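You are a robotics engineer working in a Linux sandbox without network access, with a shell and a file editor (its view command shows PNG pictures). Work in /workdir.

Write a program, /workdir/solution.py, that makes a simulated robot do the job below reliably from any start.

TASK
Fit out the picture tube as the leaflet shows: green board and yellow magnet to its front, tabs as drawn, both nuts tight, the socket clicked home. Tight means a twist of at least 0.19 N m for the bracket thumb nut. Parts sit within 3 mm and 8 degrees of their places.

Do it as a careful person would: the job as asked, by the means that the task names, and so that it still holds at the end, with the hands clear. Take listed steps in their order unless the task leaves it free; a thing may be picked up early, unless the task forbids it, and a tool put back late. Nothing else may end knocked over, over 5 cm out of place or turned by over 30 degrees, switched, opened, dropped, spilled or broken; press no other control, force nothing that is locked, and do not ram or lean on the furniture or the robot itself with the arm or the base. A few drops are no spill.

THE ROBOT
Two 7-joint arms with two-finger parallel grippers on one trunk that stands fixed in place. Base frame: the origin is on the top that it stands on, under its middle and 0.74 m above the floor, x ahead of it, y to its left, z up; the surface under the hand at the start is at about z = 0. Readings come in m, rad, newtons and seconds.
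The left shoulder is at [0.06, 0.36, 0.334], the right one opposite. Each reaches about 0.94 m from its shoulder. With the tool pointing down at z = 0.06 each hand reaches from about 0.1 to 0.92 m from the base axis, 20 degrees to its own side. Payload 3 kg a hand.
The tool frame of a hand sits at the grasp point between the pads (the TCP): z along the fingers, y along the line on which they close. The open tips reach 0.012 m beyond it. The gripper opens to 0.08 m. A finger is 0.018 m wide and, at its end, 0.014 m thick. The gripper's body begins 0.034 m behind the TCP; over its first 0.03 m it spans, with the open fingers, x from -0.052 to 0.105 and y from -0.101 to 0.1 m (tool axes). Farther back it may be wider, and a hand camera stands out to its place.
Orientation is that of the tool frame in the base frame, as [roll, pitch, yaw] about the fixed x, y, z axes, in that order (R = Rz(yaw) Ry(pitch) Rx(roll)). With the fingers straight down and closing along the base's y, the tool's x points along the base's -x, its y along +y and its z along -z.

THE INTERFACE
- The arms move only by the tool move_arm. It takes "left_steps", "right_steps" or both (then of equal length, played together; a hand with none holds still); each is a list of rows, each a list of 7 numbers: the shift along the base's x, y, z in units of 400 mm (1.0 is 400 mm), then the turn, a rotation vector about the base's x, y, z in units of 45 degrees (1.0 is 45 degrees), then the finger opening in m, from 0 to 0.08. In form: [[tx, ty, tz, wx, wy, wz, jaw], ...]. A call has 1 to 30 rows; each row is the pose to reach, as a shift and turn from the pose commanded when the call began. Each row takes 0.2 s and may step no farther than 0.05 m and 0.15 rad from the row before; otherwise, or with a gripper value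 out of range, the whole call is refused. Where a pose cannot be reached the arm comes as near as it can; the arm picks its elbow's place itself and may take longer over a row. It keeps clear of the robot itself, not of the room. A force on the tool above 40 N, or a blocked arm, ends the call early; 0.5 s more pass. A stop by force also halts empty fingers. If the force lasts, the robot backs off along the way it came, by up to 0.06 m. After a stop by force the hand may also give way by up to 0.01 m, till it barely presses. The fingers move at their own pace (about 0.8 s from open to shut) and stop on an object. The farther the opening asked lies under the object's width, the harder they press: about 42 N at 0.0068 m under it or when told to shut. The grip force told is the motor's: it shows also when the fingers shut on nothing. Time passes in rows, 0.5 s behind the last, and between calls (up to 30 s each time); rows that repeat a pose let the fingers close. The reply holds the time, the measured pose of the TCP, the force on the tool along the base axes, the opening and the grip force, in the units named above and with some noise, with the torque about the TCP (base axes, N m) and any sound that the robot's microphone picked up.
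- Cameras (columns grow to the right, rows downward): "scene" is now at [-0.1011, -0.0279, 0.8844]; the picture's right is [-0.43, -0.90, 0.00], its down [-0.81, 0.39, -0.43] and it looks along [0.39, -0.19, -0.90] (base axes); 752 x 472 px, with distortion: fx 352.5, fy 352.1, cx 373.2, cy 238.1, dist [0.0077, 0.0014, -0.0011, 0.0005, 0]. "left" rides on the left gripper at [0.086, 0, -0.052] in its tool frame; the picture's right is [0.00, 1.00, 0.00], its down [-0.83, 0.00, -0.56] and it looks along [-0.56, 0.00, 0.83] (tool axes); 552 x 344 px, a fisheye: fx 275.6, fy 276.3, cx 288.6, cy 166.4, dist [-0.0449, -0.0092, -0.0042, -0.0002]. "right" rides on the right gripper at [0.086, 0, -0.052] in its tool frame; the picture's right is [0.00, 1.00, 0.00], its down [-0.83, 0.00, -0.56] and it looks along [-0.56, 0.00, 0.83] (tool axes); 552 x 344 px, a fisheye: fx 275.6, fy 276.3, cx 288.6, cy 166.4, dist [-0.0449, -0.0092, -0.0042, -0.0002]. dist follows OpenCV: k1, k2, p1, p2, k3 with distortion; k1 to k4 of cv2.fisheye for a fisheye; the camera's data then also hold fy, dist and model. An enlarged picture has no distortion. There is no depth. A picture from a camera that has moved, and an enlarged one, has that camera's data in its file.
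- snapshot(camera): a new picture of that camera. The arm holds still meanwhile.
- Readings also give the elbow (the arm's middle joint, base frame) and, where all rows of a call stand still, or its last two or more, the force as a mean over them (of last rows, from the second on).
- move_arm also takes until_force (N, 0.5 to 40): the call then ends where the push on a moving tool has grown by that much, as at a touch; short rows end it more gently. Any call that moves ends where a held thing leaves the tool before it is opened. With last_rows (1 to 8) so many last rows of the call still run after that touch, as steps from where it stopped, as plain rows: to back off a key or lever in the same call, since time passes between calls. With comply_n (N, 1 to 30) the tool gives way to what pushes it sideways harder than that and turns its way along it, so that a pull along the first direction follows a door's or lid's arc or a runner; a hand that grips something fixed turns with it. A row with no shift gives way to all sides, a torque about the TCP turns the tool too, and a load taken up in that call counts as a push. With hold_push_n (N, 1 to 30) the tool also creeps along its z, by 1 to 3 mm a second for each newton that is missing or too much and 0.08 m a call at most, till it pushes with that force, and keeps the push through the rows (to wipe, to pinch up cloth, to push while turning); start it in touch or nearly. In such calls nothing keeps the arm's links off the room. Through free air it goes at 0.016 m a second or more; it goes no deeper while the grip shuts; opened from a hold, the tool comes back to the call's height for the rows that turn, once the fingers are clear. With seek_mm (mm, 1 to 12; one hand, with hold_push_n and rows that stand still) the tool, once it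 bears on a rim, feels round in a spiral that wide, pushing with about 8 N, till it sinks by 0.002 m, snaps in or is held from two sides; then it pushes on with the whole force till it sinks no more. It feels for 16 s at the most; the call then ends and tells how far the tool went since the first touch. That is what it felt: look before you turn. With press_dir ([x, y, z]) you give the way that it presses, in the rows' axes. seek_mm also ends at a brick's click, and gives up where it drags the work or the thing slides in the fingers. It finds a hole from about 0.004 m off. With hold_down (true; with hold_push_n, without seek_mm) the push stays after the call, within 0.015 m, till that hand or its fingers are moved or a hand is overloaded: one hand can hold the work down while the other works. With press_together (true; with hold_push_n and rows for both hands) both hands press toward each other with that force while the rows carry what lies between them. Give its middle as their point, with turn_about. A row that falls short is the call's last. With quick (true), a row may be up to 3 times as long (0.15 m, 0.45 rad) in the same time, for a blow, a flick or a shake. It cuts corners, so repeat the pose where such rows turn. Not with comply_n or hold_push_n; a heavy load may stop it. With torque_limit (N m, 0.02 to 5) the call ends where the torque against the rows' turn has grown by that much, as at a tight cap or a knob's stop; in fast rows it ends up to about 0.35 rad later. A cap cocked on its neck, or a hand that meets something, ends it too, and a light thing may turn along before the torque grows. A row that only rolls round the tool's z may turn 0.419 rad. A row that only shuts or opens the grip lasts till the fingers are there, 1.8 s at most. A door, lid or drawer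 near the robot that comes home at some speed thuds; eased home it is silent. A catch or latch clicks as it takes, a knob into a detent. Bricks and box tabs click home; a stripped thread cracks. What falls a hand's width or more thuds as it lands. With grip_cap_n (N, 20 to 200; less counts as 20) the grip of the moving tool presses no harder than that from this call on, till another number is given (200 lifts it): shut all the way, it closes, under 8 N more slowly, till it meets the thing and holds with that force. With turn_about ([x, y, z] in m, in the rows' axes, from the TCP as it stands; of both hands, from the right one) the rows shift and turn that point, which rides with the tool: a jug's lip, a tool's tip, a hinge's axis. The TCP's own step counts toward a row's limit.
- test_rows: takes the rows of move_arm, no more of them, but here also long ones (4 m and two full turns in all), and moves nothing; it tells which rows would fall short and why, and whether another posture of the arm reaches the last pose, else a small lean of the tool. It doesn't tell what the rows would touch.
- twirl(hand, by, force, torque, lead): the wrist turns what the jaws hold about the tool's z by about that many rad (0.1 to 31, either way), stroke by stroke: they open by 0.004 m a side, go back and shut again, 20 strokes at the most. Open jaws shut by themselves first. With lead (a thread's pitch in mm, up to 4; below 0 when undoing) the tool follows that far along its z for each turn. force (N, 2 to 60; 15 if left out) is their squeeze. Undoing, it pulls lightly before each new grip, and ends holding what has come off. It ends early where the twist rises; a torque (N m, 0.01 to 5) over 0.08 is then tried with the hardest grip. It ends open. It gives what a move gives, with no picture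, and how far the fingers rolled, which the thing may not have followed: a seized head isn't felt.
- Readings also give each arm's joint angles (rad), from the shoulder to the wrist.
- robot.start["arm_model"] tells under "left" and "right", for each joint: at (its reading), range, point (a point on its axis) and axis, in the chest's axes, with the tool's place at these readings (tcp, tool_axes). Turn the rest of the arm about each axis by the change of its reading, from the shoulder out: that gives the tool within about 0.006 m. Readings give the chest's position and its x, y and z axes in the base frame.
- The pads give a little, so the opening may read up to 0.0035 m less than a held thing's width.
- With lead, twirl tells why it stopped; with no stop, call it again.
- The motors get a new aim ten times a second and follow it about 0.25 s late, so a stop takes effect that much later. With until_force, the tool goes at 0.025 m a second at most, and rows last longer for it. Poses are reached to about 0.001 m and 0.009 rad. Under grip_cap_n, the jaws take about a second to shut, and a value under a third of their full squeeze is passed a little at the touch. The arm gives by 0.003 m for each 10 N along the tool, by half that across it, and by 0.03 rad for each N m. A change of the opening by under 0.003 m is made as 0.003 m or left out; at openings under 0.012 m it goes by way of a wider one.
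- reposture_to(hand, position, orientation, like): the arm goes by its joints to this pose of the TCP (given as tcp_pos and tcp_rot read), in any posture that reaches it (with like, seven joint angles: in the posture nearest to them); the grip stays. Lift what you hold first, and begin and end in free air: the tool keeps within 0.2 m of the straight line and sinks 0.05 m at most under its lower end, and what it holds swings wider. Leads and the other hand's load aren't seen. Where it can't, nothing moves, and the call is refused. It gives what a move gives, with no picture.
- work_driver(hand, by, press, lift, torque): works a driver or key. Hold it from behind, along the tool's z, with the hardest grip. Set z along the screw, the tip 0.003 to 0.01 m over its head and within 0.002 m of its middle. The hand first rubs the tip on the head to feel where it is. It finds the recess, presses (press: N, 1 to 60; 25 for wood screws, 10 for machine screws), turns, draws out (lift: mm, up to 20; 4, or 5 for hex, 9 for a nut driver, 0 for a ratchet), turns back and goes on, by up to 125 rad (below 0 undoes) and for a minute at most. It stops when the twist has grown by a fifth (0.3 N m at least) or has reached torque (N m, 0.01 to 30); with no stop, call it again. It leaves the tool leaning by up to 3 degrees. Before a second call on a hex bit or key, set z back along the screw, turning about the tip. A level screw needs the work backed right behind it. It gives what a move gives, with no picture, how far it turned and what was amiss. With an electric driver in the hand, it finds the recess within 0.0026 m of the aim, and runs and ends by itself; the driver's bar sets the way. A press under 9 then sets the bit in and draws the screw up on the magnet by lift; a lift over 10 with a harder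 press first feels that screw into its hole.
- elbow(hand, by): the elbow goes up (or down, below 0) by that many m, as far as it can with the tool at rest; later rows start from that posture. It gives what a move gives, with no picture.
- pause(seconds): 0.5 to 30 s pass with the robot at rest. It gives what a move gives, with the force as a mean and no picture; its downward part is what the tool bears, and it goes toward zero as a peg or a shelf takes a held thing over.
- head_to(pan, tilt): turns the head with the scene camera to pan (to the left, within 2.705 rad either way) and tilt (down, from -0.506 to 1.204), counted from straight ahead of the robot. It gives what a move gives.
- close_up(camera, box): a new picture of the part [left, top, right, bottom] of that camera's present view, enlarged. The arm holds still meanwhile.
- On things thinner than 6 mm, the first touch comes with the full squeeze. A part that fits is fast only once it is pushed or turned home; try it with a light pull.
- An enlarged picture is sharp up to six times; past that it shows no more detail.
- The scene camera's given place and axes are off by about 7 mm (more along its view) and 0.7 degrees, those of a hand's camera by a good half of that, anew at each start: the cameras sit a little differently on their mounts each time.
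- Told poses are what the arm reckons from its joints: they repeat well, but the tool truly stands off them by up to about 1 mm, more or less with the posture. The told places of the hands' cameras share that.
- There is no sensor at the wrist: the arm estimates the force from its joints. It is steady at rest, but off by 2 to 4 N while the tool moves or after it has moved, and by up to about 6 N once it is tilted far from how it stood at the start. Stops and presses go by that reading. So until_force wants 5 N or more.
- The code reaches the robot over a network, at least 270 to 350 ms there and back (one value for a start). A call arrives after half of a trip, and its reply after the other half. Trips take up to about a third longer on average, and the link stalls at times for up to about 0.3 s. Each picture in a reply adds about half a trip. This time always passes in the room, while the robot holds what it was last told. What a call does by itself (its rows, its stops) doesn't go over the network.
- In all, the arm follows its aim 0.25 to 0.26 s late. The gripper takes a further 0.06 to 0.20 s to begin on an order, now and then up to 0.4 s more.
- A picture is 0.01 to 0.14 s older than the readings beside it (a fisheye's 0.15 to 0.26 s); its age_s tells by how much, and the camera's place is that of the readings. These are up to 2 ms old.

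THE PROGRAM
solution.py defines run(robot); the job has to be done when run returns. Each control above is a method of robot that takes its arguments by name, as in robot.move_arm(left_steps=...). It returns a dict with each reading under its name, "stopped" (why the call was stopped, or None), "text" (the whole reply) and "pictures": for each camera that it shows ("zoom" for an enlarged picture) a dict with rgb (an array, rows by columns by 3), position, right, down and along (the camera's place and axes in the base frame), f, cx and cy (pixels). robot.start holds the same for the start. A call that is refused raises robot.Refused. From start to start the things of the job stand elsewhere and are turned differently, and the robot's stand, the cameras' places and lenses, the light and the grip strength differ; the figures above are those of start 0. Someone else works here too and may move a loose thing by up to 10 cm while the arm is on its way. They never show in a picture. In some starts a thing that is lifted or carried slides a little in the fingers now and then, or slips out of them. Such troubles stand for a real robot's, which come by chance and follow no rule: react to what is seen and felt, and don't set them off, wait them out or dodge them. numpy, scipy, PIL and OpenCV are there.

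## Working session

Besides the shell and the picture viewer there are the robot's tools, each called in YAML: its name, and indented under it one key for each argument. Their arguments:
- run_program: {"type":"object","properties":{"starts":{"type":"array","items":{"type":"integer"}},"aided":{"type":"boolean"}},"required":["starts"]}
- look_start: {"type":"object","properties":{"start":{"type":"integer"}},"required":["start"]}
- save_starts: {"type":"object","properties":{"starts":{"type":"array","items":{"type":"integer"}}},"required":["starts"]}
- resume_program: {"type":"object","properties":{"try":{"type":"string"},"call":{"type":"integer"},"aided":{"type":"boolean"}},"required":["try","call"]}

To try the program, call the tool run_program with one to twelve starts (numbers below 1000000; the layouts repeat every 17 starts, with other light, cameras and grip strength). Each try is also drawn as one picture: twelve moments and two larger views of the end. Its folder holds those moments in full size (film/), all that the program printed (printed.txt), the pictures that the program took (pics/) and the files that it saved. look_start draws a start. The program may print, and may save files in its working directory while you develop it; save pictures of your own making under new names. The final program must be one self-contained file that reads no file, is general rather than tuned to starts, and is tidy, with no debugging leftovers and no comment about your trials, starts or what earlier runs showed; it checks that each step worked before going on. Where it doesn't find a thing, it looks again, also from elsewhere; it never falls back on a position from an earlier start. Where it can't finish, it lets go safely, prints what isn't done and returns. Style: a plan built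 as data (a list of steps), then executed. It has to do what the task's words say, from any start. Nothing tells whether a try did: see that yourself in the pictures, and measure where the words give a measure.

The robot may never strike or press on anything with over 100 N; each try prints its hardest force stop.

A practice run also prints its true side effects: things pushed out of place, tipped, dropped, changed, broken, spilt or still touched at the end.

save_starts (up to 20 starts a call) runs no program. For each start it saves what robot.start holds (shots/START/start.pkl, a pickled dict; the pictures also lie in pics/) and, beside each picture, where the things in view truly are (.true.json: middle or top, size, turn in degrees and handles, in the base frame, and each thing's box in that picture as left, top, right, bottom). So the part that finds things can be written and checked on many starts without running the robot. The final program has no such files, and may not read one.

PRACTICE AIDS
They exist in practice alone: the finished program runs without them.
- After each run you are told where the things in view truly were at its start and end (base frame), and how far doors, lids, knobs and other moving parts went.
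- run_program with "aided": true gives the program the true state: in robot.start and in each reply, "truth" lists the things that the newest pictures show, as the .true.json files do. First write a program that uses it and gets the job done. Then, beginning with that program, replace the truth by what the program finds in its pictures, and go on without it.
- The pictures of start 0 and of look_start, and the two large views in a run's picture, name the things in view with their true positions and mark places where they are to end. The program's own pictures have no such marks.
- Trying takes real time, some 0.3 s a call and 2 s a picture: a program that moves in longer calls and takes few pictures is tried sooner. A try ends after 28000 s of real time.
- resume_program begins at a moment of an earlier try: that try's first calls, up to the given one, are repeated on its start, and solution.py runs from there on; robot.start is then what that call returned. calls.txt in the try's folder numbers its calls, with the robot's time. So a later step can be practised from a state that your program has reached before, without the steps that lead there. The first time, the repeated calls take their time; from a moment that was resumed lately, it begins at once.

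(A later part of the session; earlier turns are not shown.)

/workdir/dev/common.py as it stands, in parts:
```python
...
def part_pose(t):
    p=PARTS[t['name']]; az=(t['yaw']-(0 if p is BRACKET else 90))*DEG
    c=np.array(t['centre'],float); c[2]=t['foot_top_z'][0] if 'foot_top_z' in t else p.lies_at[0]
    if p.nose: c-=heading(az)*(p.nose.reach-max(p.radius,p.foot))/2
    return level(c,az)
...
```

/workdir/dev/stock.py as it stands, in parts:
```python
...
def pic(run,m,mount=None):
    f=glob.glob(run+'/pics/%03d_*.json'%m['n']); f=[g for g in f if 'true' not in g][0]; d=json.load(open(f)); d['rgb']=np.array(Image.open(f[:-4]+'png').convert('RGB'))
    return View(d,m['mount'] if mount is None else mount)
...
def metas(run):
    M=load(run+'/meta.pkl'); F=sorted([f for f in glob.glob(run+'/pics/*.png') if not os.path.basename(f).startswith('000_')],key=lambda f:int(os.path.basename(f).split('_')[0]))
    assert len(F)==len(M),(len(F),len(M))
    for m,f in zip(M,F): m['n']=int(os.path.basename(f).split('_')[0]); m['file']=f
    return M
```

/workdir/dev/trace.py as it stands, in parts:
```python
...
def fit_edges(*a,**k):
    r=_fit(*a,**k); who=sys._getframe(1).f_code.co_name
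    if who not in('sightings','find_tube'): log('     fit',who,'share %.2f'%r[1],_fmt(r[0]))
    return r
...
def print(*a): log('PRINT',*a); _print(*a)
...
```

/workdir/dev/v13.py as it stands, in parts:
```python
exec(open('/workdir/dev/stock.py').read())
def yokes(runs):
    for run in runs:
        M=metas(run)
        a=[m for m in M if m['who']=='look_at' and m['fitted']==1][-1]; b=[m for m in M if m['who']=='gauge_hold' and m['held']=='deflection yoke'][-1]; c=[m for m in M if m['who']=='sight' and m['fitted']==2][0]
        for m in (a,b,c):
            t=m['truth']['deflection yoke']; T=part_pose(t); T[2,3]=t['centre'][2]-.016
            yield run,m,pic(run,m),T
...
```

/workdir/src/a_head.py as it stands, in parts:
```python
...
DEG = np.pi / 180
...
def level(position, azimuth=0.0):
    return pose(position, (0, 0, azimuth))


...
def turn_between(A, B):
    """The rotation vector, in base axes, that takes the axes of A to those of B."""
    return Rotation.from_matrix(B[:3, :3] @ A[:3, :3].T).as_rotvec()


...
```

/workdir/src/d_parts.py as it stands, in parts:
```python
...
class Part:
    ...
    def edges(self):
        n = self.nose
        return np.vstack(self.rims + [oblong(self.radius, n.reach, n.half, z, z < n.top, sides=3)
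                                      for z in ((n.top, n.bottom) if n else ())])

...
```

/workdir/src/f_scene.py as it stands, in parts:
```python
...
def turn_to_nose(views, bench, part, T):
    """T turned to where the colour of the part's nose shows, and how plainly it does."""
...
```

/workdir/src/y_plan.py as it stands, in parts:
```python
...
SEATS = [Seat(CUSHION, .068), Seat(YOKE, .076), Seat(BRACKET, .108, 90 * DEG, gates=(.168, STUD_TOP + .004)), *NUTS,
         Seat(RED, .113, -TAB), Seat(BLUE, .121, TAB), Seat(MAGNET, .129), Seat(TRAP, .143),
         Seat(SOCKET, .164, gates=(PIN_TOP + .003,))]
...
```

View /workdir/pics/a.png

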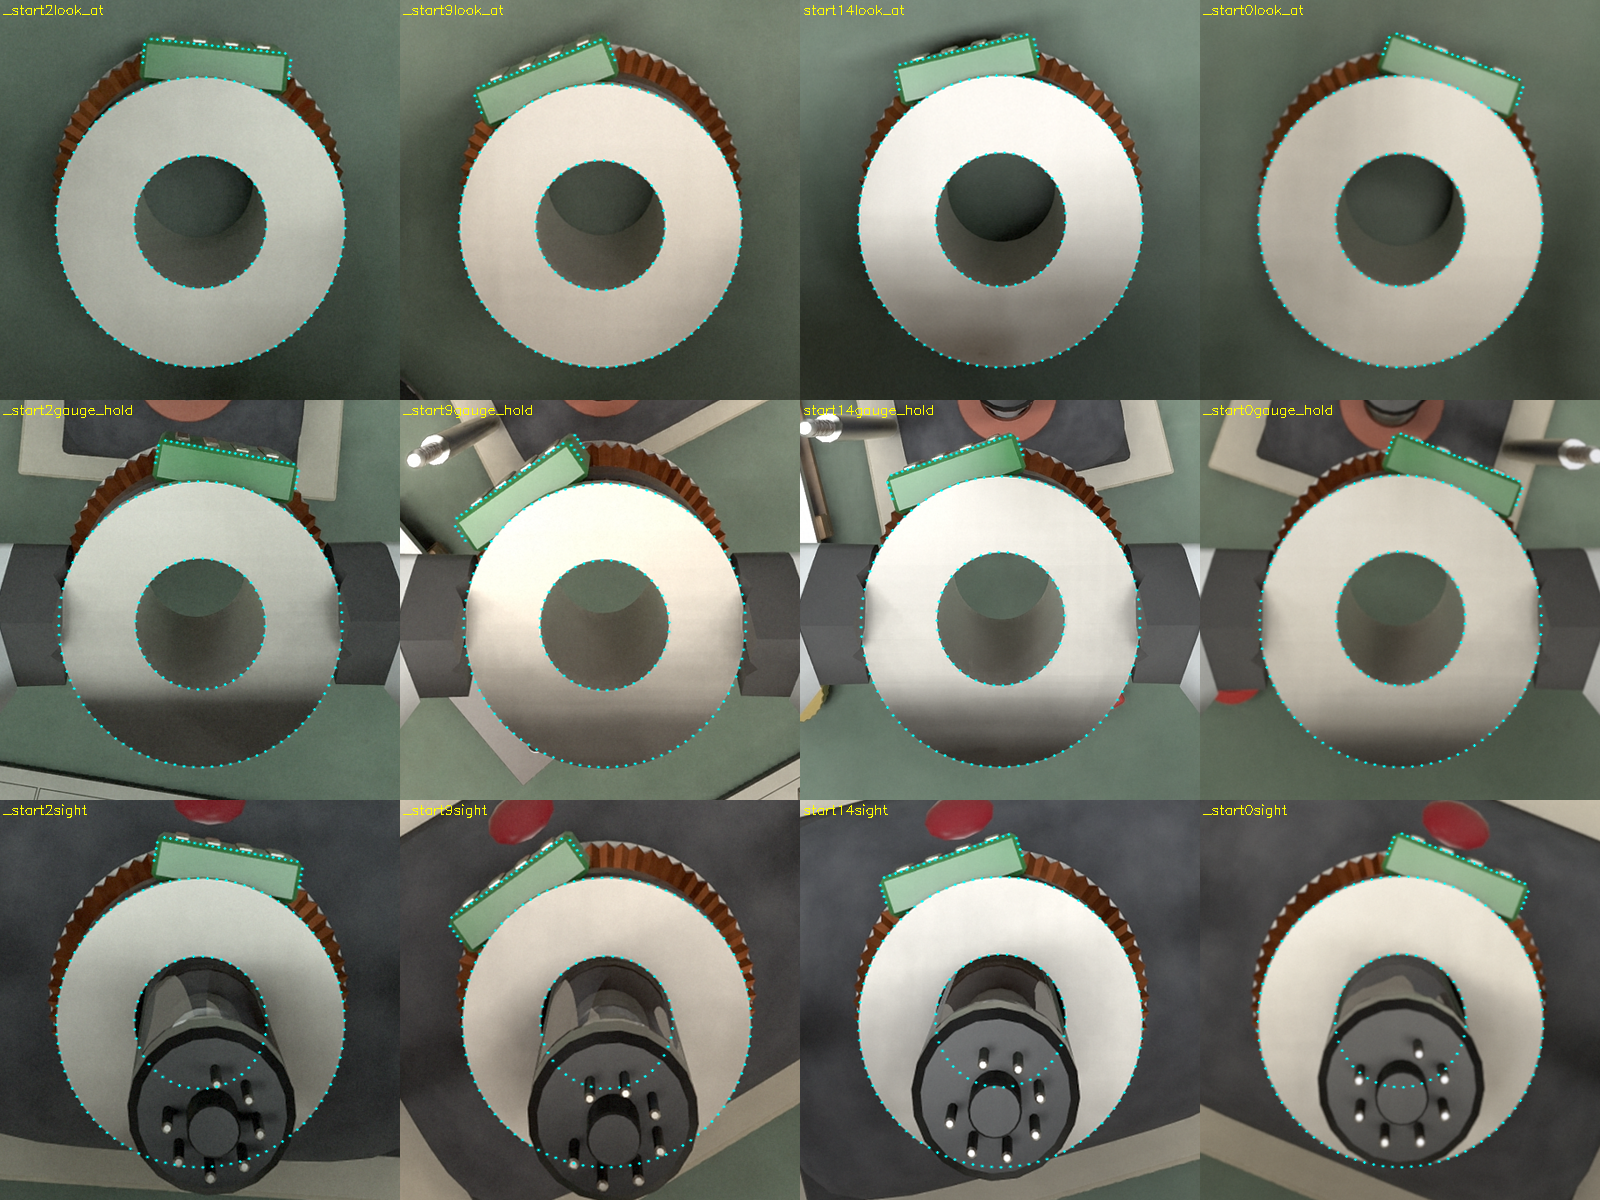

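```bash
cd /workdir; cat > dev/v14.py <<'E'
exec(open('/workdir/dev/stock.py').read())
E={}
for run in sorted(glob.glob('/workdir/runs/042_start*')+glob.glob('/workdir/runs/034_start*')):
    for m in metas(run):
        if m['who']=='gauge_hold': part=PARTS[m['held']]
        elif m['who']=='sight': part=SEATS[m['fitted']-1].part
        else: continue
        if not part.nose: continue
        t=m['truth'][part.name]; T=part_pose(t); T[2,3]=t['centre'][2]-part.height/2; v=pic(run,m); ed=part.edges()
        T,_=fit_edges([v],ed,T,(.002,.002,.002,0,0,0),.002)
        for off in (-7,0,5):
            S=T@level((0,0,0),off*DEG); sl=(.002,.002,.001,.005,.005,.08)
            a=fit_edges([v],ed,S,sl,.002)[0]
            b=max([fit_edges([v],ed,a@level((0,0,0),d*DEG),sl,.0015) for d in (-12,-8,-4,0,4,8,12)],key=lambda f:f[1])[0]
            c=turn_to_nose([v],m['bench'],part,a)[0]; d=fit_edges([v],ed,c,sl,.0015)[0]
            E.setdefault((part.name,m['who']),[]).append([turn_between(T,X)[2]/DEG for X in (a,b,c,d)])
for k,e in E.items():
    e=np.array(e); print(k,len(e),'rms',np.sqrt((e**2).mean(0)),'max',abs(e).max(0))
E
OMP_NUM_THREADS=1 timeout 570 python3 dev/v14.py
```

```text
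('deflection yoke', 'gauge_hold') 54 rms [3.698 1.159 4.005 2.842] max [8.133 6.576 6.705 6.576]
('deflection yoke', 'sight') 54 rms [2.991 0.981 3.069 1.513] max [6.857 2.233 6.293 4.253]
('red centring ring', 'gauge_hold') 42 rms [2.744 0.802 1.094 0.949] max [6.456 1.9   2.746 2.743]
('red centring ring', 'sight') 36 rms [2.505 0.618 1.082 0.611] max [3.868 1.189 2.575 1.175]
('blue centring ring', 'gauge_hold') 36 rms [2.589 0.54  0.823 0.682] max [4.349 1.054 1.847 2.033]
('blue centring ring', 'sight') 36 rms [2.57  0.452 0.656 0.452] max [4.324 0.73  1.417 0.729]
('ion trap', 'gauge_hold') 36 rms [1.066 0.365 0.83  0.417] max [2.53  0.691 2.642 0.711]
('ion trap', 'sight') 36 rms [1.152 0.643 0.771 0.518] max [2.603 2.653 1.99  0.957]
```

```bash
cd /workdir; grep -v "close_up" runs/042_start9/log.txt | sed 's/ q=\[.*\]//; s/move_a //' | grep -m1 -B22 -A3 PRINT | cut -c1-190;  grep -v "close_up" runs/042_start7/log.txt | sed 's/ q=\[.*\]//; s/move_a //' | grep -m1 -B12 -A12 PRINT | cut -c1-190; grep -h "PRINT" runs/03[34]*/log.txt | cut -c1-150
```

```text
inspect bracket thumb nut1
sight bracket thumb nut1 [0.12]
     fit sight share 0.79 (256.9 -416.5 118.3) az -179.7 tilt 0.0
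  -> seen (256.9 -416.5 118.3) az -179.7 tilt 0.0 truth ([0.257, -0.416, 0.126], -123.0, 0)
STEP 8 fit the bracket thumb nut call 137
fit bracket thumb nut-1
fetch bracket thumb nut-1
ways bracket thumb nut-1 bracket thumb nut(203.3 -555.2 0.0) az 0.0 tilt 0.0
pick bracket thumb nut(203.3 -555.2 0.0) az 0.0 tilt 0.0 score 0.106 side 0 lean 25 slide 0.000
   #138 t=288 (2.0) p=[0.2582, -0.4167, 0.2058] w=0.0417 g=0 F=[-1.4, -1.4, 0.5] Tz=-0.31 
   #139 repost t=291 (3.7) p=[0.332, -0.6009, 0.1287] w=0.0417 g=0 F=[-1.4, -0.7, 0.4] Tz=0.03 
   #140 repost t=294 (3.7) p=[0.2916, -0.5892, 0.0789] w=0.0417 g=0 F=[-0.2, -1.8, 0.2] Tz=0.02 
   #141 repost t=296 (2.1) p=[0.2036, -0.5538, 0.0757] w=0.0417 g=0 F=[-1.0, -2.0, -0.4] Tz=-0.02 
look_at bracket thumb nut(203.3 -555.2 0.0) az 0.0 tilt 0.0
     sightings bracket thumb nut ['0.70 (203.3 -553.2 -0.8) az 0.0 tilt 0.0', '0.28 (201.3 -556.8 -0.4) az 0.0 tilt 0.0']
   #143 t=298 (2.0) p=[0.2044, -0.5524, 0.0418] w=0.0417 g=0 F=[-0.2, -1.7, -1.5] Tz=0.01 
   #144 t=300 (3.5) p=[0.2037, -0.552, 0.0152] w=0.0417 g=0 F=[-0.4, 0.9, -0.8] Tz=0.35 
   #145 t=302 (2.6) p=[0.2037, -0.5519, 0.0154] w=0.0247 g=31 F=[-0.2, 0.9, 0.0] Tz=0.33 
   #146 t=303 (2.7) p=[0.2041, -0.5516, 0.0757] w=0.0247 g=31 F=[-0.7, -1.1, -1.9] Tz=-0.15 
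  cpu 1 s
   #147 repost t=306 (4.6) p=[0.2989, -0.5727, 0.078] w=0.0000 g=25 F=[-1.1, -0.3, -1.8] Tz=-0.09 stopped (right hand): the held thing left the tool; the commanded pose is now the measured o
   #148 repost t=307 (1.7) p=[0.2039, -0.5513, 0.0756] w=0.0000 g=24 F=[-1.8, -1.0, -0.3] Tz=0.05 
PRINT fit the bracket thumb nut: stopped (right hand): the held thing left the tool; the commanded pose is now the measured one
back_off
release
   #149 t=309 (2.9) p=[0.2039, -0.5512, 0.0755] w=0.0423 g=0 F=[-1.0, -0.2, 0.0] Tz=0.05 
places_for bracket thumb nut(87.8 -496.8 0.0) az 0.0 tilt 0.0
free_spots
pick bracket thumb nut(196.3 -554.2 0.0) az 0.0 tilt 0.0 score 0.062 side 0 lean 25 slide 0.000
   #115 t=273 (18.2) p=[0.2565, -0.2973, 0.1976] w=0.0417 g=0 F=[0.4, 1.0, -2.3] Tz=-0.21 
   #116 repost t=276 (3.9) p=[0.4037, -0.4574, 0.2242] w=0.0417 g=0 F=[0.4, 0.6, -1.9] Tz=0.01 
   #117 repost t=278 (2.4) p=[0.2986, -0.5738, 0.0796] w=0.0417 g=0 F=[0.5, 0.0, -1.7] Tz=-0.14 
   #118 repost t=280 (2.0) p=[0.1965, -0.5524, 0.0749] w=0.0417 g=0 F=[1.1, 0.4, -1.4] Tz=0.09 
look_at bracket thumb nut(196.3 -554.2 0.0) az 0.0 tilt 0.0
     sightings bracket thumb nut ['0.65 (196.4 -554.1 -0.5) az 0.0 tilt 0.0', '0.22 (194.7 -557.5 -0.6) az 0.0 tilt 0.0']
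   #120 t=282 (1.9) p=[0.1976, -0.5536, 0.0427] w=0.0417 g=0 F=[0.2, 0.6, -0.3] Tz=0.0 
   #121 t=285 (3.3) p=[0.1974, -0.5529, 0.0158] w=0.0417 g=0 F=[0.9, 0.3, -0.9] Tz=0.11 
   #122 t=287 (1.6) p=[0.1973, -0.5529, 0.0157] w=0.0000 g=26 F=[0.8, 0.3, -1.0] Tz=0.11 
PRINT fit the bracket thumb nut: the bracket thumb nut isn't in the hand
back_off
release
   #123 t=288 (1.8) p=[0.1973, -0.5529, 0.0157] w=0.0422 g=0 F=[0.9, 0.3, -1.0] Tz=0.11 
   #124 t=292 (5.4) p=[0.197, -0.5525, 0.0794] w=0.0422 g=0 F=[0.7, 1.5, -2.7] Tz=0.03 
fit bracket thumb nut1
fetch bracket thumb nut1
take_stock
look_round
   #125 t=294 (1.9) p=[0.197, -0.5526, 0.0793] w=0.0801 g=0 F=[0.7, 1.5, -2.6] Tz=0.02 
   #126 repost t=296 (2.2) p=[0.2498, -0.5819, 0.0814] w=0.0801 g=0 F=[1.1, 1.0, -2.2] Tz=-0.32 
   #127 repost t=298 (2.9) p=[0.4034, -0.6046, 0.1454] w=0.0801 g=0 F=[0.7, 0.9, -2.7] Tz=-0.22 
   #128 repost t=301 (2.6) p=[0.3289, -0.4896, 0.2361] w=0.0801 g=0 F=[0.4, -0.2, -1.0] Tz=0.15 
PRINT fit the rubber cushion ring: the rubber cushion ring isn't in the hand
PRINT fit the rubber cushion ring: the rubber cushion ring isn't in the hand
PRINT fit the rubber cushion ring: the rubber cushion ring isn't in the hand
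PRINT fit the rubber cushion ring: the rubber cushion ring isn't in the hand
PRINT fit the rubber cushion ring: the rubber cushion ring isn't in the hand
PRINT Not done: fit the rubber cushion ring; fit the deflection yoke; fit the yoke bracket; fit the bracket thumb nut; fit the bracket thumb nut; tigh
PRINT tighten a bracket thumb nut: the arm can't get there
PRINT tighten a bracket thumb nut: the arm can't get there
PRINT tighten a bracket thumb nut: the arm can't get there
PRINT tighten a bracket thumb nut: the arm can't get there
PRINT tighten a bracket thumb nut: the arm can't get there
PRINT Not done: tighten a bracket thumb nut; fit the red centring ring; fit the blue centring ring; fit the focus magnet; fit the ion trap; fit the ne
PRINT fit the rubber cushion ring: the rubber cushion ring isn't in the hand
PRINT fit the rubber cushion ring: the rubber cushion ring isn't in the hand
PRINT fit the rubber cushion ring: the rubber cushion ring wasn't seen
PRINT fit the rubber cushion ring: the rubber cushion ring wasn't seen
PRINT fit the rubber cushion ring: the rubber cushion ring wasn't seen
PRINT Not done: fit the rubber cushion ring; fit the deflection yoke; fit the yoke bracket; fit the bracket thumb nut; fit the bracket thumb nut; tigh
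PRINT fit the blue centring ring: the blue centring ring isn't where it was
PRINT The picture tube is fitted out.
PRINT fit the red centring ring: the arm was stopped on its way
PRINT The picture tube is fitted out.
PRINT The picture tube is fitted out.
PRINT The picture tube is fitted out.
PRINT fit the rubber cushion ring: the hand met something beside the rubber cushion ring
PRINT fit the red centring ring: the red centring ring isn't where it was
PRINT fit the red centring ring: the red centring ring isn't where it was
PRINT fit the red centring ring: the red centring ring isn't where it was
PRINT fit the red centring ring: the red centring ring isn't where it was
PRINT fit the red centring ring: the red centring ring isn't where it was
PRINT Not done: fit the red centring ring; fit the blue centring ring; fit the focus magnet; fit the ion trap; fit the neck socket; take the hand clea
PRINT fit the rubber cushion ring: the rubber cushion ring isn't in the hand
PRINT fit the rubber cushion ring: the rubber cushion ring isn't in the hand
PRINT The picture tube is fitted out.
```

```bash
cd /workdir; ls; wc -l src/*; cat dev/mk.sh; ls runs | tail -5
```

```text
dev
pics
runs
shots
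solution.py
src
start0
   74 src/a_head.py
  259 src/b_kin.py
  141 src/c_arm.py
  144 src/d_parts.py
  184 src/e_view.py
  123 src/f_scene.py
  208 src/g_plan.py
   30 src/h_eye.py
  467 src/i_job.py
   41 src/y_plan.py
 1671 total
#!/bin/bash
# mk.sh extra files... -> solution.py
cd /workdir; cat src/[a-y]_*.py "$@" > solution.py; python3 -c "import ast;ast.parse(open('/workdir/solution.py').read())"
042_start9
043_start0
044_start11
045_start11
046_start11
```

```bash
cd /workdir; cat src/a_head.py src/b_kin.py src/c_arm.py
```

```text
"""Fit out the picture tube as its leaflet shows, working with the right arm and its hand camera.

Lengths are in metres and angles in radians, in the robot's base frame. The job is the list PLAN at the end.
"""
from dataclasses import dataclass, replace
from itertools import chain, islice

import cv2
import numpy as np
from scipy import ndimage
from scipy.spatial.transform import Rotation

MM = 0.001
DEG = np.pi / 180
UP = np.array([0.0, 0.0, 1.0])


class Failed(Exception):
    """A step did not work."""


class NoWay(Failed):
    """The arm has no free way to a pose."""


class Bumped(Failed):
    """The arm met something."""


def wrap(angle, period=2 * np.pi):
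    return (angle + period / 2) % period - period / 2


def heading(azimuth):
    return np.array([np.cos(azimuth), np.sin(azimuth), 0.0])


def azimuth_of(vector):
    return np.arctan2(vector[1], vector[0])


def pose(position=(0, 0, 0), turn=(0, 0, 0)):
    """A 4x4 pose from a position and a rotation vector."""
    T = np.eye(4)
    T[:3, :3] = Rotation.from_rotvec(turn).as_matrix()
    T[:3, 3] = position
    return T


def level(position, azimuth=0.0):
    return pose(position, (0, 0, azimuth))


def shifted(T, shift):
    return pose(shift) @ T


def apply(T, points):
    return points @ T[:3, :3].T + T[:3, 3]


def turn_between(A, B):
    """The rotation vector, in base axes, that takes the axes of A to those of B."""
    return Rotation.from_matrix(B[:3, :3] @ A[:3, :3].T).as_rotvec()


def tool_pose(position, azimuth, lean=0.0):
    """Fingers down with the camera toward `azimuth`; `lean` tips the wrist away from the camera."""
    T = pose(position)
    T[:3, 0] = heading(azimuth) * np.cos(lean) + UP * np.sin(lean)
    T[:3, 2] = heading(azimuth) * np.sin(lean) - UP * np.cos(lean)
    T[:3, 1] = np.cross(T[:3, 2], T[:3, 0])
    return T


# ---------------------------------------------------------------- the arm's shape

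UPPER_ARM, FOREARM, ELBOW_OFFSET, WRIST_OFFSET, WRIST_TO_TCP = 0.316, 0.384, 0.0825, 0.088, 0.207
LINKS = [(0, 0, 0), (0, 0, -1), (0, UPPER_ARM, 1), (ELBOW_OFFSET, 0, 1), (-ELBOW_OFFSET, FOREARM, -1),
         (0, 0, 1), (WRIST_OFFSET, 0, 1)]                   # offset, length and twist in quarter turns
BALLS = np.array([                                          # link, centre in that link's frame, radius
    (0, 0, 0, -.16, .058), (0, 0, -.01, -.11, .06), (0, 0, -.04, -.06, .058), (0, 0, -.03, 0, .056),
    (0, 0, -.075, 0, .056), (1, 0, 0, .03, .056), (1, 0, 0, .075, .056), (1, 0, -.06, .04, .058),
    (1, 0, -.11, .01, .06), (1, 0, -.16, 0, .058), (2, 0, 0, -.1, .06), (2, .02, .02, -.055, .055),
    (2, .0825, .02, 0, .055), (2, .0825, .058, 0, .054), (3, 0, 0, .02, .055), (3, 0, 0, .058, .054),
    (3, -.06, .055, .02, .055), (3, -.0825, .1, 0, .06), (4, 0, 0, -.23, .06), (4, 0, .03, -.18, .05),
    (4, 0, .07, -.13, .035), (4, 0, .085, -.08, .035), (4, 0, .08, 0, .052), (4, 0, .03, 0, .052),
    (5, 0, 0, .005, .05), (5, .045, 0, 0, .048), (5, .088, .035, 0, .047), (5, .088, -.01, 0, .047),
    (6, 0, 0, .075, .046)])
BALL_LINK, BALL_RADIUS = BALLS[:, 0].astype(int), BALLS[:, 4]
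PALM = 0.034                                                # from the TCP back to the gripper's body
SELF_GAP = 0.022                                            # what the arm itself keeps from the robot's body
PAD_MIDDLE = 0.003                                          # from the TCP on to the middle of the pads


def box_points(xs, ys, zs, step):
    """Points on the surface of a box."""
    axes = [np.linspace(a, b, max(2, int(np.ceil(abs(b - a) / step)) + 1)) for a, b in (xs, ys, zs)]
    grid = np.stack(np.meshgrid(*axes, indexing="ij"), -1)
    outer = np.ones(grid.shape[:3], bool)
    outer[1:-1, 1:-1, 1:-1] = False
    return grid[outer]


HAND_BOXES = np.array([[(-.032, .032), (-.102, .102), (-.058, -PALM)], [(-.032, .032), (-.102, .102), (-.115, -.08)],
                       [(-.052, -.036), (-.016, .016), (-.11, -.044)], [(.074, .108), (-.015, .015), (-.08, -.044)],
                       [(.035, .085), (-.007, .007), (-.12, -.085)]])
HAND_BODY = np.vstack([box_points(*box, step) for box, step in zip(HAND_BOXES, (.0125, .035, .016, .016, .02))])
FINGER = np.vstack([box_points((-.009, .009), (0, .014), (-.006, .011), .009),
                    box_points((-.0105, .0105), (.008, .027), (-.03, -.02), .011)])


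def hand_points(jaw, load=None):
    """Points on the hand, and on what it holds, in the tool frame."""
    finger = FINGER + (0, jaw / 2, 0)
    return np.vstack([HAND_BODY, finger, finger * (1, -1, 1)] + ([] if load is None else [load]))


class Kinematics:
    """Joint readings to poses and back, for one arm."""

    def __init__(self, start, hand):
        model = start["arm_model"][hand]
        side = 1 if hand == "right" else -1
        self.shoulder = np.array(model["point"][0]) + start["chest position"]
        self.low, self.high = np.array(model["range"]).T
        self.sign = np.array([side, 1, side, -1, side, -1, side])
        self.zero = np.array([0, 0, 0, 0, 0, np.pi, 0])
        self.mount, self.flange = pose(self.shoulder), level((0, 0, WRIST_TO_TCP), np.pi)
        self.joints = [pose((offset, 0, 0), (twist * np.pi / 2, 0, 0)) for offset, _, twist in LINKS]

    def frames(self, joints):
        """The seven link frames and the tool frame, for each row of joint readings."""
        angles = np.atleast_2d(joints) * self.sign + self.zero
        T, out = self.mount, []
        for (_, length, _), joint, angle in zip(LINKS, self.joints, angles.T):
            spin = np.tile(np.eye(4), (len(angle), 1, 1))
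            spin[:, 0, 0] = spin[:, 1, 1] = np.cos(angle)
            spin[:, 1, 0], spin[:, 0, 1], spin[:, 2, 3] = np.sin(angle), -np.sin(angle), length
            T = T @ joint @ spin
            out.append(T)
        return np.stack(out + [T @ self.flange], 1)

    def tool(self, joints):
        return self.frames(joints)[0, 7]

    def margin(self, joints):
        return np.minimum(joints - self.low, self.high - joints).min(-1)

    def postures(self, T):
        """Postures within the joints' ranges that put the tool at T: closest together where the range runs out."""
        def dot(a, b):
            return (a * b).sum(-1)

        def mix(angle, a, b):
            return np.cos(angle)[:, None] * a + np.sin(angle)[:, None] * b

        upper, fore = np.hypot(UPPER_ARM, ELBOW_OFFSET), np.hypot(FOREARM, ELBOW_OFFSET)
        bends = np.arctan2(ELBOW_OFFSET, UPPER_ARM), np.arctan2(ELBOW_OFFSET, FOREARM)
        t7 = np.arange(self.low[6], self.high[6], 0.008) * self.sign[6]
        x6, y6 = mix(t7, -T[:3, 0], T[:3, 1]), -T[:3, 2]
        reach = T[:3, 3] + WRIST_TO_TCP * y6 - WRIST_OFFSET * x6 - self.shoulder
        d = np.sqrt(dot(reach, reach))
        out = []
        with np.errstate(invalid="ignore"):
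            t4 = np.arccos((upper ** 2 + fore ** 2 - d ** 2) / (2 * upper * fore)) - np.pi - sum(bends)
            cone = np.arccos((fore ** 2 + d ** 2 - upper ** 2) / (2 * fore * d)) + bends[1]
            a, b = dot(x6, reach) / d, dot(y6, reach) / d
            for branch in (1, -1):
                t6 = (np.arctan2(a, b) + branch * np.arccos(np.cos(cone) / np.hypot(a, b)) + 1) % (2 * np.pi) - 1
                z5, x5 = mix(t6, y6, x6), mix(t6, x6, -y6)
                x4 = dot(reach, z5)[:, None] * z5 - reach
                x4 /= np.sqrt(dot(x4, x4))[:, None]
                t5 = np.arctan2(-dot(x4, np.cross(z5, x5)), dot(x4, x5))
                x3, z3 = mix(t4, x4, -z5), mix(t4, z5, x4)
                for flip in (1, -1):
                    t1, t2 = np.arctan2(flip * z3[:, 1], flip * z3[:, 0]), flip * np.arccos(z3[:, 2])
                    ahead = np.c_[np.cos(t1), np.sin(t1), 0 * t1]
                    t3 = np.arctan2(dot(x3, np.cross(UP, ahead)), dot(x3, mix(t2, ahead, -UP)))
                    out.append((np.c_[t1, t2, t3, t4, t5, t6, t7] - self.zero) * self.sign)
            out = np.vstack(out)
            out = out[self.margin(out) > 0.01]
        way = np.cumsum(abs(np.diff(out, axis=0, prepend=9)).max(1) / np.clip(self.margin(out), 0.03, 0.2))
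        return out[np.diff(way.astype(int), prepend=-1) > 0]


# ---------------------------------------------------------------- the room

class Pillar:
    """An upright cylinder that stands on the bench."""

    def __init__(self, centre, radius, top):
        self.centre, self.radius, self.top = np.array(centre[:2], float), radius, top

    def distance(self, p):
        return np.maximum(np.hypot(p[..., 0] - self.centre[0], p[..., 1] - self.centre[1]) - self.radius,
                          p[..., 2] - self.top)


class Block:
    """A level box that stands on the bench."""

    def __init__(self, centre, azimuth, half, top):
        self.centre, self.half, self.top = np.array(centre[:2], float), half, top
        self.cos, self.sin, self.radius = np.cos(azimuth), np.sin(azimuth), np.hypot(*half)

    def distance(self, p):
        dx, dy, z = p[..., 0] - self.centre[0], p[..., 1] - self.centre[1], p[..., 2]
        x, y = dx * self.cos + dy * self.sin, dy * self.cos - dx * self.sin
        return np.maximum(np.maximum(abs(x) - self.half[0], abs(y) - self.half[1]), z - self.top)


def nearest(obstacles, points, radii=0.0, within=0.06):
    """For each row of points, the least gap to the obstacles, up to `within`."""
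    gap = np.full(len(points), within)
    flat, reach = points.reshape(-1, 3), within + np.max(radii)
    low, high = flat.min(0) - reach, flat.max(0) + reach
    for o in obstacles:
        if o.top > low[2] and np.all(o.centre + o.radius > low[:2]) and np.all(o.centre - o.radius < high[:2]):
            gap = np.minimum(gap, (o.distance(points) - radii).min(1))
    return gap


class Space:
    """Gaps between the right arm and the room or the robot, and paths that keep them."""

    def __init__(self, kin):
        self.kin, self.random = kin, np.random.default_rng(1)
        foot = kin.shoulder[:2]
        self.body = [Pillar(foot, .068, .14), Block(foot - (.068, 0), 0, (.078, .082), .02),
                     Block(foot - (.07, 0), 0, (.07, .07), .14), Block(foot * (1, -1) + (.1, 0), 0, (.35, .12), 1.1),
                     Pillar((0, 0), .032, .02), Block((-.04, 0), 0, (.076, .01), .088), Pillar((-.02, 0), .03, 1.1)]
        self.room = []

    def hand_gaps(self, tools, hand):
        """For each tool pose, the hand's least gaps to the room and to the robot's fixed body, and its height."""
        points = hand @ tools[:, :3, :3].transpose(0, 2, 1) + tools[:, None, :3, 3]
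        room = np.minimum(nearest(self.room, points), points[:, :len(HAND_BODY), 2].min(1) + .003)
        return room, nearest(self.body, points), points[..., 2].min(1)

    def arm_gaps(self, joints):
        """For each posture, the links' least gaps to the room and to the robot."""
        F = self.kin.frames(joints)
        balls = (F[:, BALL_LINK, :3, :3] @ BALLS[:, 1:4, None])[..., 0] + F[:, BALL_LINK][..., :3, 3]
        moving, outer, inner = BALL_LINK >= 2, BALL_LINK >= 4, BALL_LINK <= 1
        room = np.minimum(nearest(self.room, balls[:, moving], BALL_RADIUS[moving]),
                          (balls[:, moving, 2] - BALL_RADIUS[moving]).min(1))
        apart = np.linalg.norm(balls[:, outer, None] - balls[:, None, inner], axis=-1)
        own = np.minimum(nearest(self.body, balls[:, moving], BALL_RADIUS[moving]),
                         (apart - BALL_RADIUS[outer, None] - BALL_RADIUS[inner]).min((1, 2)))
        near = inner | (BALL_LINK == 4)
        local = (balls[:, near] - F[:, 7, None, :3, 3]) @ F[:, 7, :3, :3]
        outside = np.maximum(HAND_BOXES[:, :, 0] - local[:, :, None], local[:, :, None] - HAND_BOXES[:, :, 1])
        apart = np.linalg.norm(np.maximum(outside, 0), axis=-1).min(2) - BALL_RADIUS[near]
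        return room, np.minimum(own, apart.min(1))

    def gaps(self, joints, hand):
        """Least gaps to the room and to the robot, and the height of the hand's lowest point."""
        room, own, height = self.hand_gaps(self.kin.frames(joints)[:, 7], hand)
        return (*np.minimum((room, own), self.arm_gaps(joints)), height)

    def path(self, start, goal, hand):
        """Postures from start to goal with free straight joint moves between them, or None."""
        ends = np.array(self.gaps([start, goal], hand)).min(1)
        floor = np.array([0, SELF_GAP, 0])
        need = np.minimum((.018, .033, .045), ends - 0.2 * abs(ends - floor) - 0.5 * MM)
        lean = min(np.cos(55 * DEG), -self.kin.frames([start, goal])[:, 7, 2, 2].max() - 0.02)

        def free(a, b):
            q = np.linspace(a, b, int(abs(b - a).max() / 0.035) + 2)[1:]
            for some in (q[::-5], q):
                if (-self.kin.frames(some)[:, 7, 2, 2]).min() < lean:
                    return False
                if np.any(np.array(self.gaps(some, hand)).min(1) < need):
                    return False
            return True

        if free(start, goal):
            return [start, goal]
        trees = [[(start, None)], [(goal, None)]]
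        for k in range(900):
            aim = self.sample(start, goal, k)
            reached = []
            for tree in (trees[k % 2], trees[1 - k % 2]):
                node = min(tree, key=lambda n: joint_distance(n[0], aim))
                for _ in range(8):
                    span = abs(aim - node[0]).max()
                    q = node[0] + (aim - node[0]) * min(1, 0.4 / max(span, 1e-9))
                    if span < 1e-9 or not free(node[0], q):
                        break
                    node = (q, node)
                    tree.append(node)
                reached.append(node)
                if len(reached) == 1:
                    aim = node[0]
            if abs(reached[0][0] - reached[1][0]).max() < 1e-9:
                halves = [unroll(n) for n in (reached if k % 2 == 0 else reached[::-1])]
                return self.shorten(halves[0][::-1] + halves[1][1:], free)
        return None

    def sample(self, start, goal, k):
        """A posture to grow the search toward: mostly one with the tool down, above the way."""
        a, b = self.kin.tool(start), self.kin.tool(goal)
        t = self.random.choice([0, 1, self.random.random()])
        between, spread = start + t * (goal - start), min(0.2, 0.04 + k * 0.002)
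        if k % 4 < 3:
            place = a[:3, 3] + t * (b[:3, 3] - a[:3, 3]) + self.random.normal(0, spread, 3) * (1, 1, 0)
            place[2] += self.random.uniform(0, 0.25)
            T = self.kin.tool(between) if k % 4 else tool_pose(place, self.random.uniform(-np.pi, np.pi))
            q = self.kin.postures(pose(place, self.random.normal(0, 0.2, 3)) @ pose(-T[:3, 3]) @ T)
            q = q[self.kin.margin(q) > 0.04]
            if len(q):
                return q[np.argmin(joint_distance(q, between) + self.random.uniform(0, 8 * spread, len(q)))]
        return np.clip(between + self.random.normal(0, 4 * spread, 7), self.kin.low + 0.04, self.kin.high - 0.04)

    def shorten(self, path, free):
        for _ in range(2):
            short, i = [path[0]], 0
            while i < len(path) - 1:
                i = next(j for j in range(len(path) - 1, i, -1) if j == i + 1 or free(path[i], path[j]))
                short.append(path[i])
            path = [q for a, b in zip(short, short[1:]) for q in np.linspace(a, b, 4, endpoint=False)] + short[-1:]
            path.reverse()
        return short[::-1]


def joint_distance(a, b):
    return np.linalg.norm((a - b) * (1, 1, 1, 1, .7, .7, .35), axis=-1)


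def unroll(node):
    return [] if node is None else [node[0]] + unroll(node[1])


# ---------------------------------------------------------------- driving the arm

class Arm:
    """The right arm: its last readings, straight moves, and free moves by its joints."""

    def __init__(self, robot):
        self.robot = robot
        self.kin = Kinematics(robot.start, "right")
        self.space = Space(self.kin)
        self.jaw, self.load = 0.08, None
        self.note(robot.start)

    def note(self, reply):
        self.T = pose(reply["right_tcp_pos"], Rotation.from_euler("xyz", reply["right_tcp_rot"]).as_rotvec())
        self.joints = np.array(reply["right_joint angles"])
        self.width, self.squeeze = reply["right_width"], reply["right_gripper_force"]
        self.force = np.array(reply.get("right_mean force", reply["right_contact_force"]))
        self.stopped = reply["stopped"]
        return reply

    def play(self, rows, **options):
        """Run rows of (shift, turn, opening), given from the present pose."""
        steps = [[*map(float, np.r_[np.array(shift) / 0.4, np.array(turn) / (np.pi / 4), jaw])]
                 for shift, turn, jaw in rows]
        self.jaw = rows[-1][2]
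        return self.note(self.robot.move_arm(right_steps=steps, **options))

    def glide(self, goal, step=0.03, **options):
        """Move the tool in a straight line to the pose `goal`."""
        shift, turn = goal[:3, 3] - self.T[:3, 3], turn_between(self.T, goal)
        n = int(np.clip(np.ceil(max(np.linalg.norm(shift) / step, np.linalg.norm(turn) / 0.12)), 1, 30))
        return self.play([(shift * t, turn * t, self.jaw) for t in np.arange(1, n + 1) / n], **options)

    def lower(self, goal, step=.003, **options):
        """Move the tool straight down to the pose `goal`, making good any offset sideways in the first row."""
        shift, turn = goal[:3, 3] - self.T[:3, 3], turn_between(self.T, goal)
        n = int(np.clip(np.ceil(abs(shift[2]) / step), 1, 30))
        return self.play([(shift * (1, 1, t), turn, self.jaw) for t in np.arange(1, n + 1) / n], **options)

    def nudge(self, shift, **options):
        return self.glide(shifted(self.T, shift), **options)

    def set_jaw(self, opening, **options):
        return self.play([((0, 0, 0), (0, 0, 0), opening)] * 2, **options)

    def shut(self, opening):
        """Shut the fingers on a part; where a soft one halts them at another opening, they take it anew."""
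        self.set_jaw(opening)
        for _ in range(4):
            if self.stopped:
                self.set_jaw(min(0.08, self.width + .008))
                self.set_jaw(opening)

    def hop(self, joints, splits=2):
        """One move by the joints; where it is refused, it is tried in halves."""
        T = self.kin.tool(joints)
        try:
            self.note(self.robot.reposture_to(hand="right", position=T[:3, 3].tolist(), like=joints.tolist(),
                                              orientation=Rotation.from_matrix(T[:3, :3]).as_euler("xyz").tolist()))
        except self.robot.Refused:
            if not splits:
                raise
            self.hop((self.joints + joints) / 2, splits - 1)
            if not self.stopped:
                self.hop(joints, splits - 1)

    def hops(self, a, b):
        """Cut a straight joint move into hops on which the tool keeps near a straight line."""
        way = self.kin.frames(np.linspace(a, b, 9))[:, 7, :3, 3]
        bow = np.linalg.norm(way - np.linspace(way[0], way[-1], 9), axis=1).max()
        if bow < 0.08 and min(way[0, 2], way[-1, 2]) - way[:, 2].min() < 0.02 and abs(b - a)[:6].max() < 1.7:
            return [b]
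        return self.hops(a, (a + b) / 2) + self.hops((a + b) / 2, b)

    def travel(self, goal):
        """Go to the posture `goal` through free air; after a touch, go back and give that way up."""
        for _ in range(5):
            path = self.space.path(self.joints, goal, hand_points(max(self.jaw, self.width), self.load))
            if path is None:
                break
            try:
                for q in [q for a, b in zip(path, path[1:]) for q in self.hops(a, b)]:
                    before = self.joints
                    self.hop(q)
                    if self.stopped:
                        why = self.stopped
                        self.hop(before)
                        raise Bumped(why)
                    if abs(self.joints - q).max() > 0.3:
                        break
                else:
                    return
            except self.robot.Refused:
                continue
        raise NoWay("no free way for the arm")

    def ratings(self, poses, hand, least=0.0):
        """For each of `poses`, its postures and their scores; nothing if the hand alone scores under `least`.

        A score is the least room that is left to the joints' ends, the robot and the things around.
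        """
        room, own, _ = self.space.hand_gaps(np.array(poses), hand)
        limit, layers = min(0.2, (room.min() - .0015) * 25, (own.min() - SELF_GAP) * 11), []
        for T in poses:
            q = self.kin.postures(T) if limit > least else []
            if not len(q):
                return []
            room, own = self.space.arm_gaps(q)
            score = np.min([(room - .006) * 7, (own - SELF_GAP) * 11, self.kin.margin(q)], 0)
            layers.append((q, np.minimum(score, limit)))
        return layers

    def course(self, poses, hand, near=None, keep=3):
        """The easiest postures at the first of `poses` from which the others follow smoothly: [(score, joints)]."""
        layers = self.ratings(poses, hand)
        if not layers:
            return []
        q, score = layers[-1]
        for before, here in layers[-2::-1]:
            close = abs(before[:, None] - q[None]).max(-1) < 0.5
            q, score = before, np.minimum(here, np.where(close, score, -1).max(1))
        q, score = q[score > 0], score[score > 0]
        score = score + 0.1 * self.kin.margin(q)
        if near is not None:
            score = score - 0.012 * joint_distance(q, near)
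        found = []
        for k in np.argsort(-score):
            if len(found) < keep and all(joint_distance(q[k], other) > 1 for _, other in found):
                found.append((score[k], q[k]))
        return found

    def reach(self, poses):
        """Go to the first of `poses`, in a posture from which the others can follow."""
        for _, joints in self.course(poses, hand_points(max(self.jaw, self.width)), self.joints):
            try:
                return self.travel(joints)
            except NoWay:
                continue
        raise NoWay("the arm can't get there")
```

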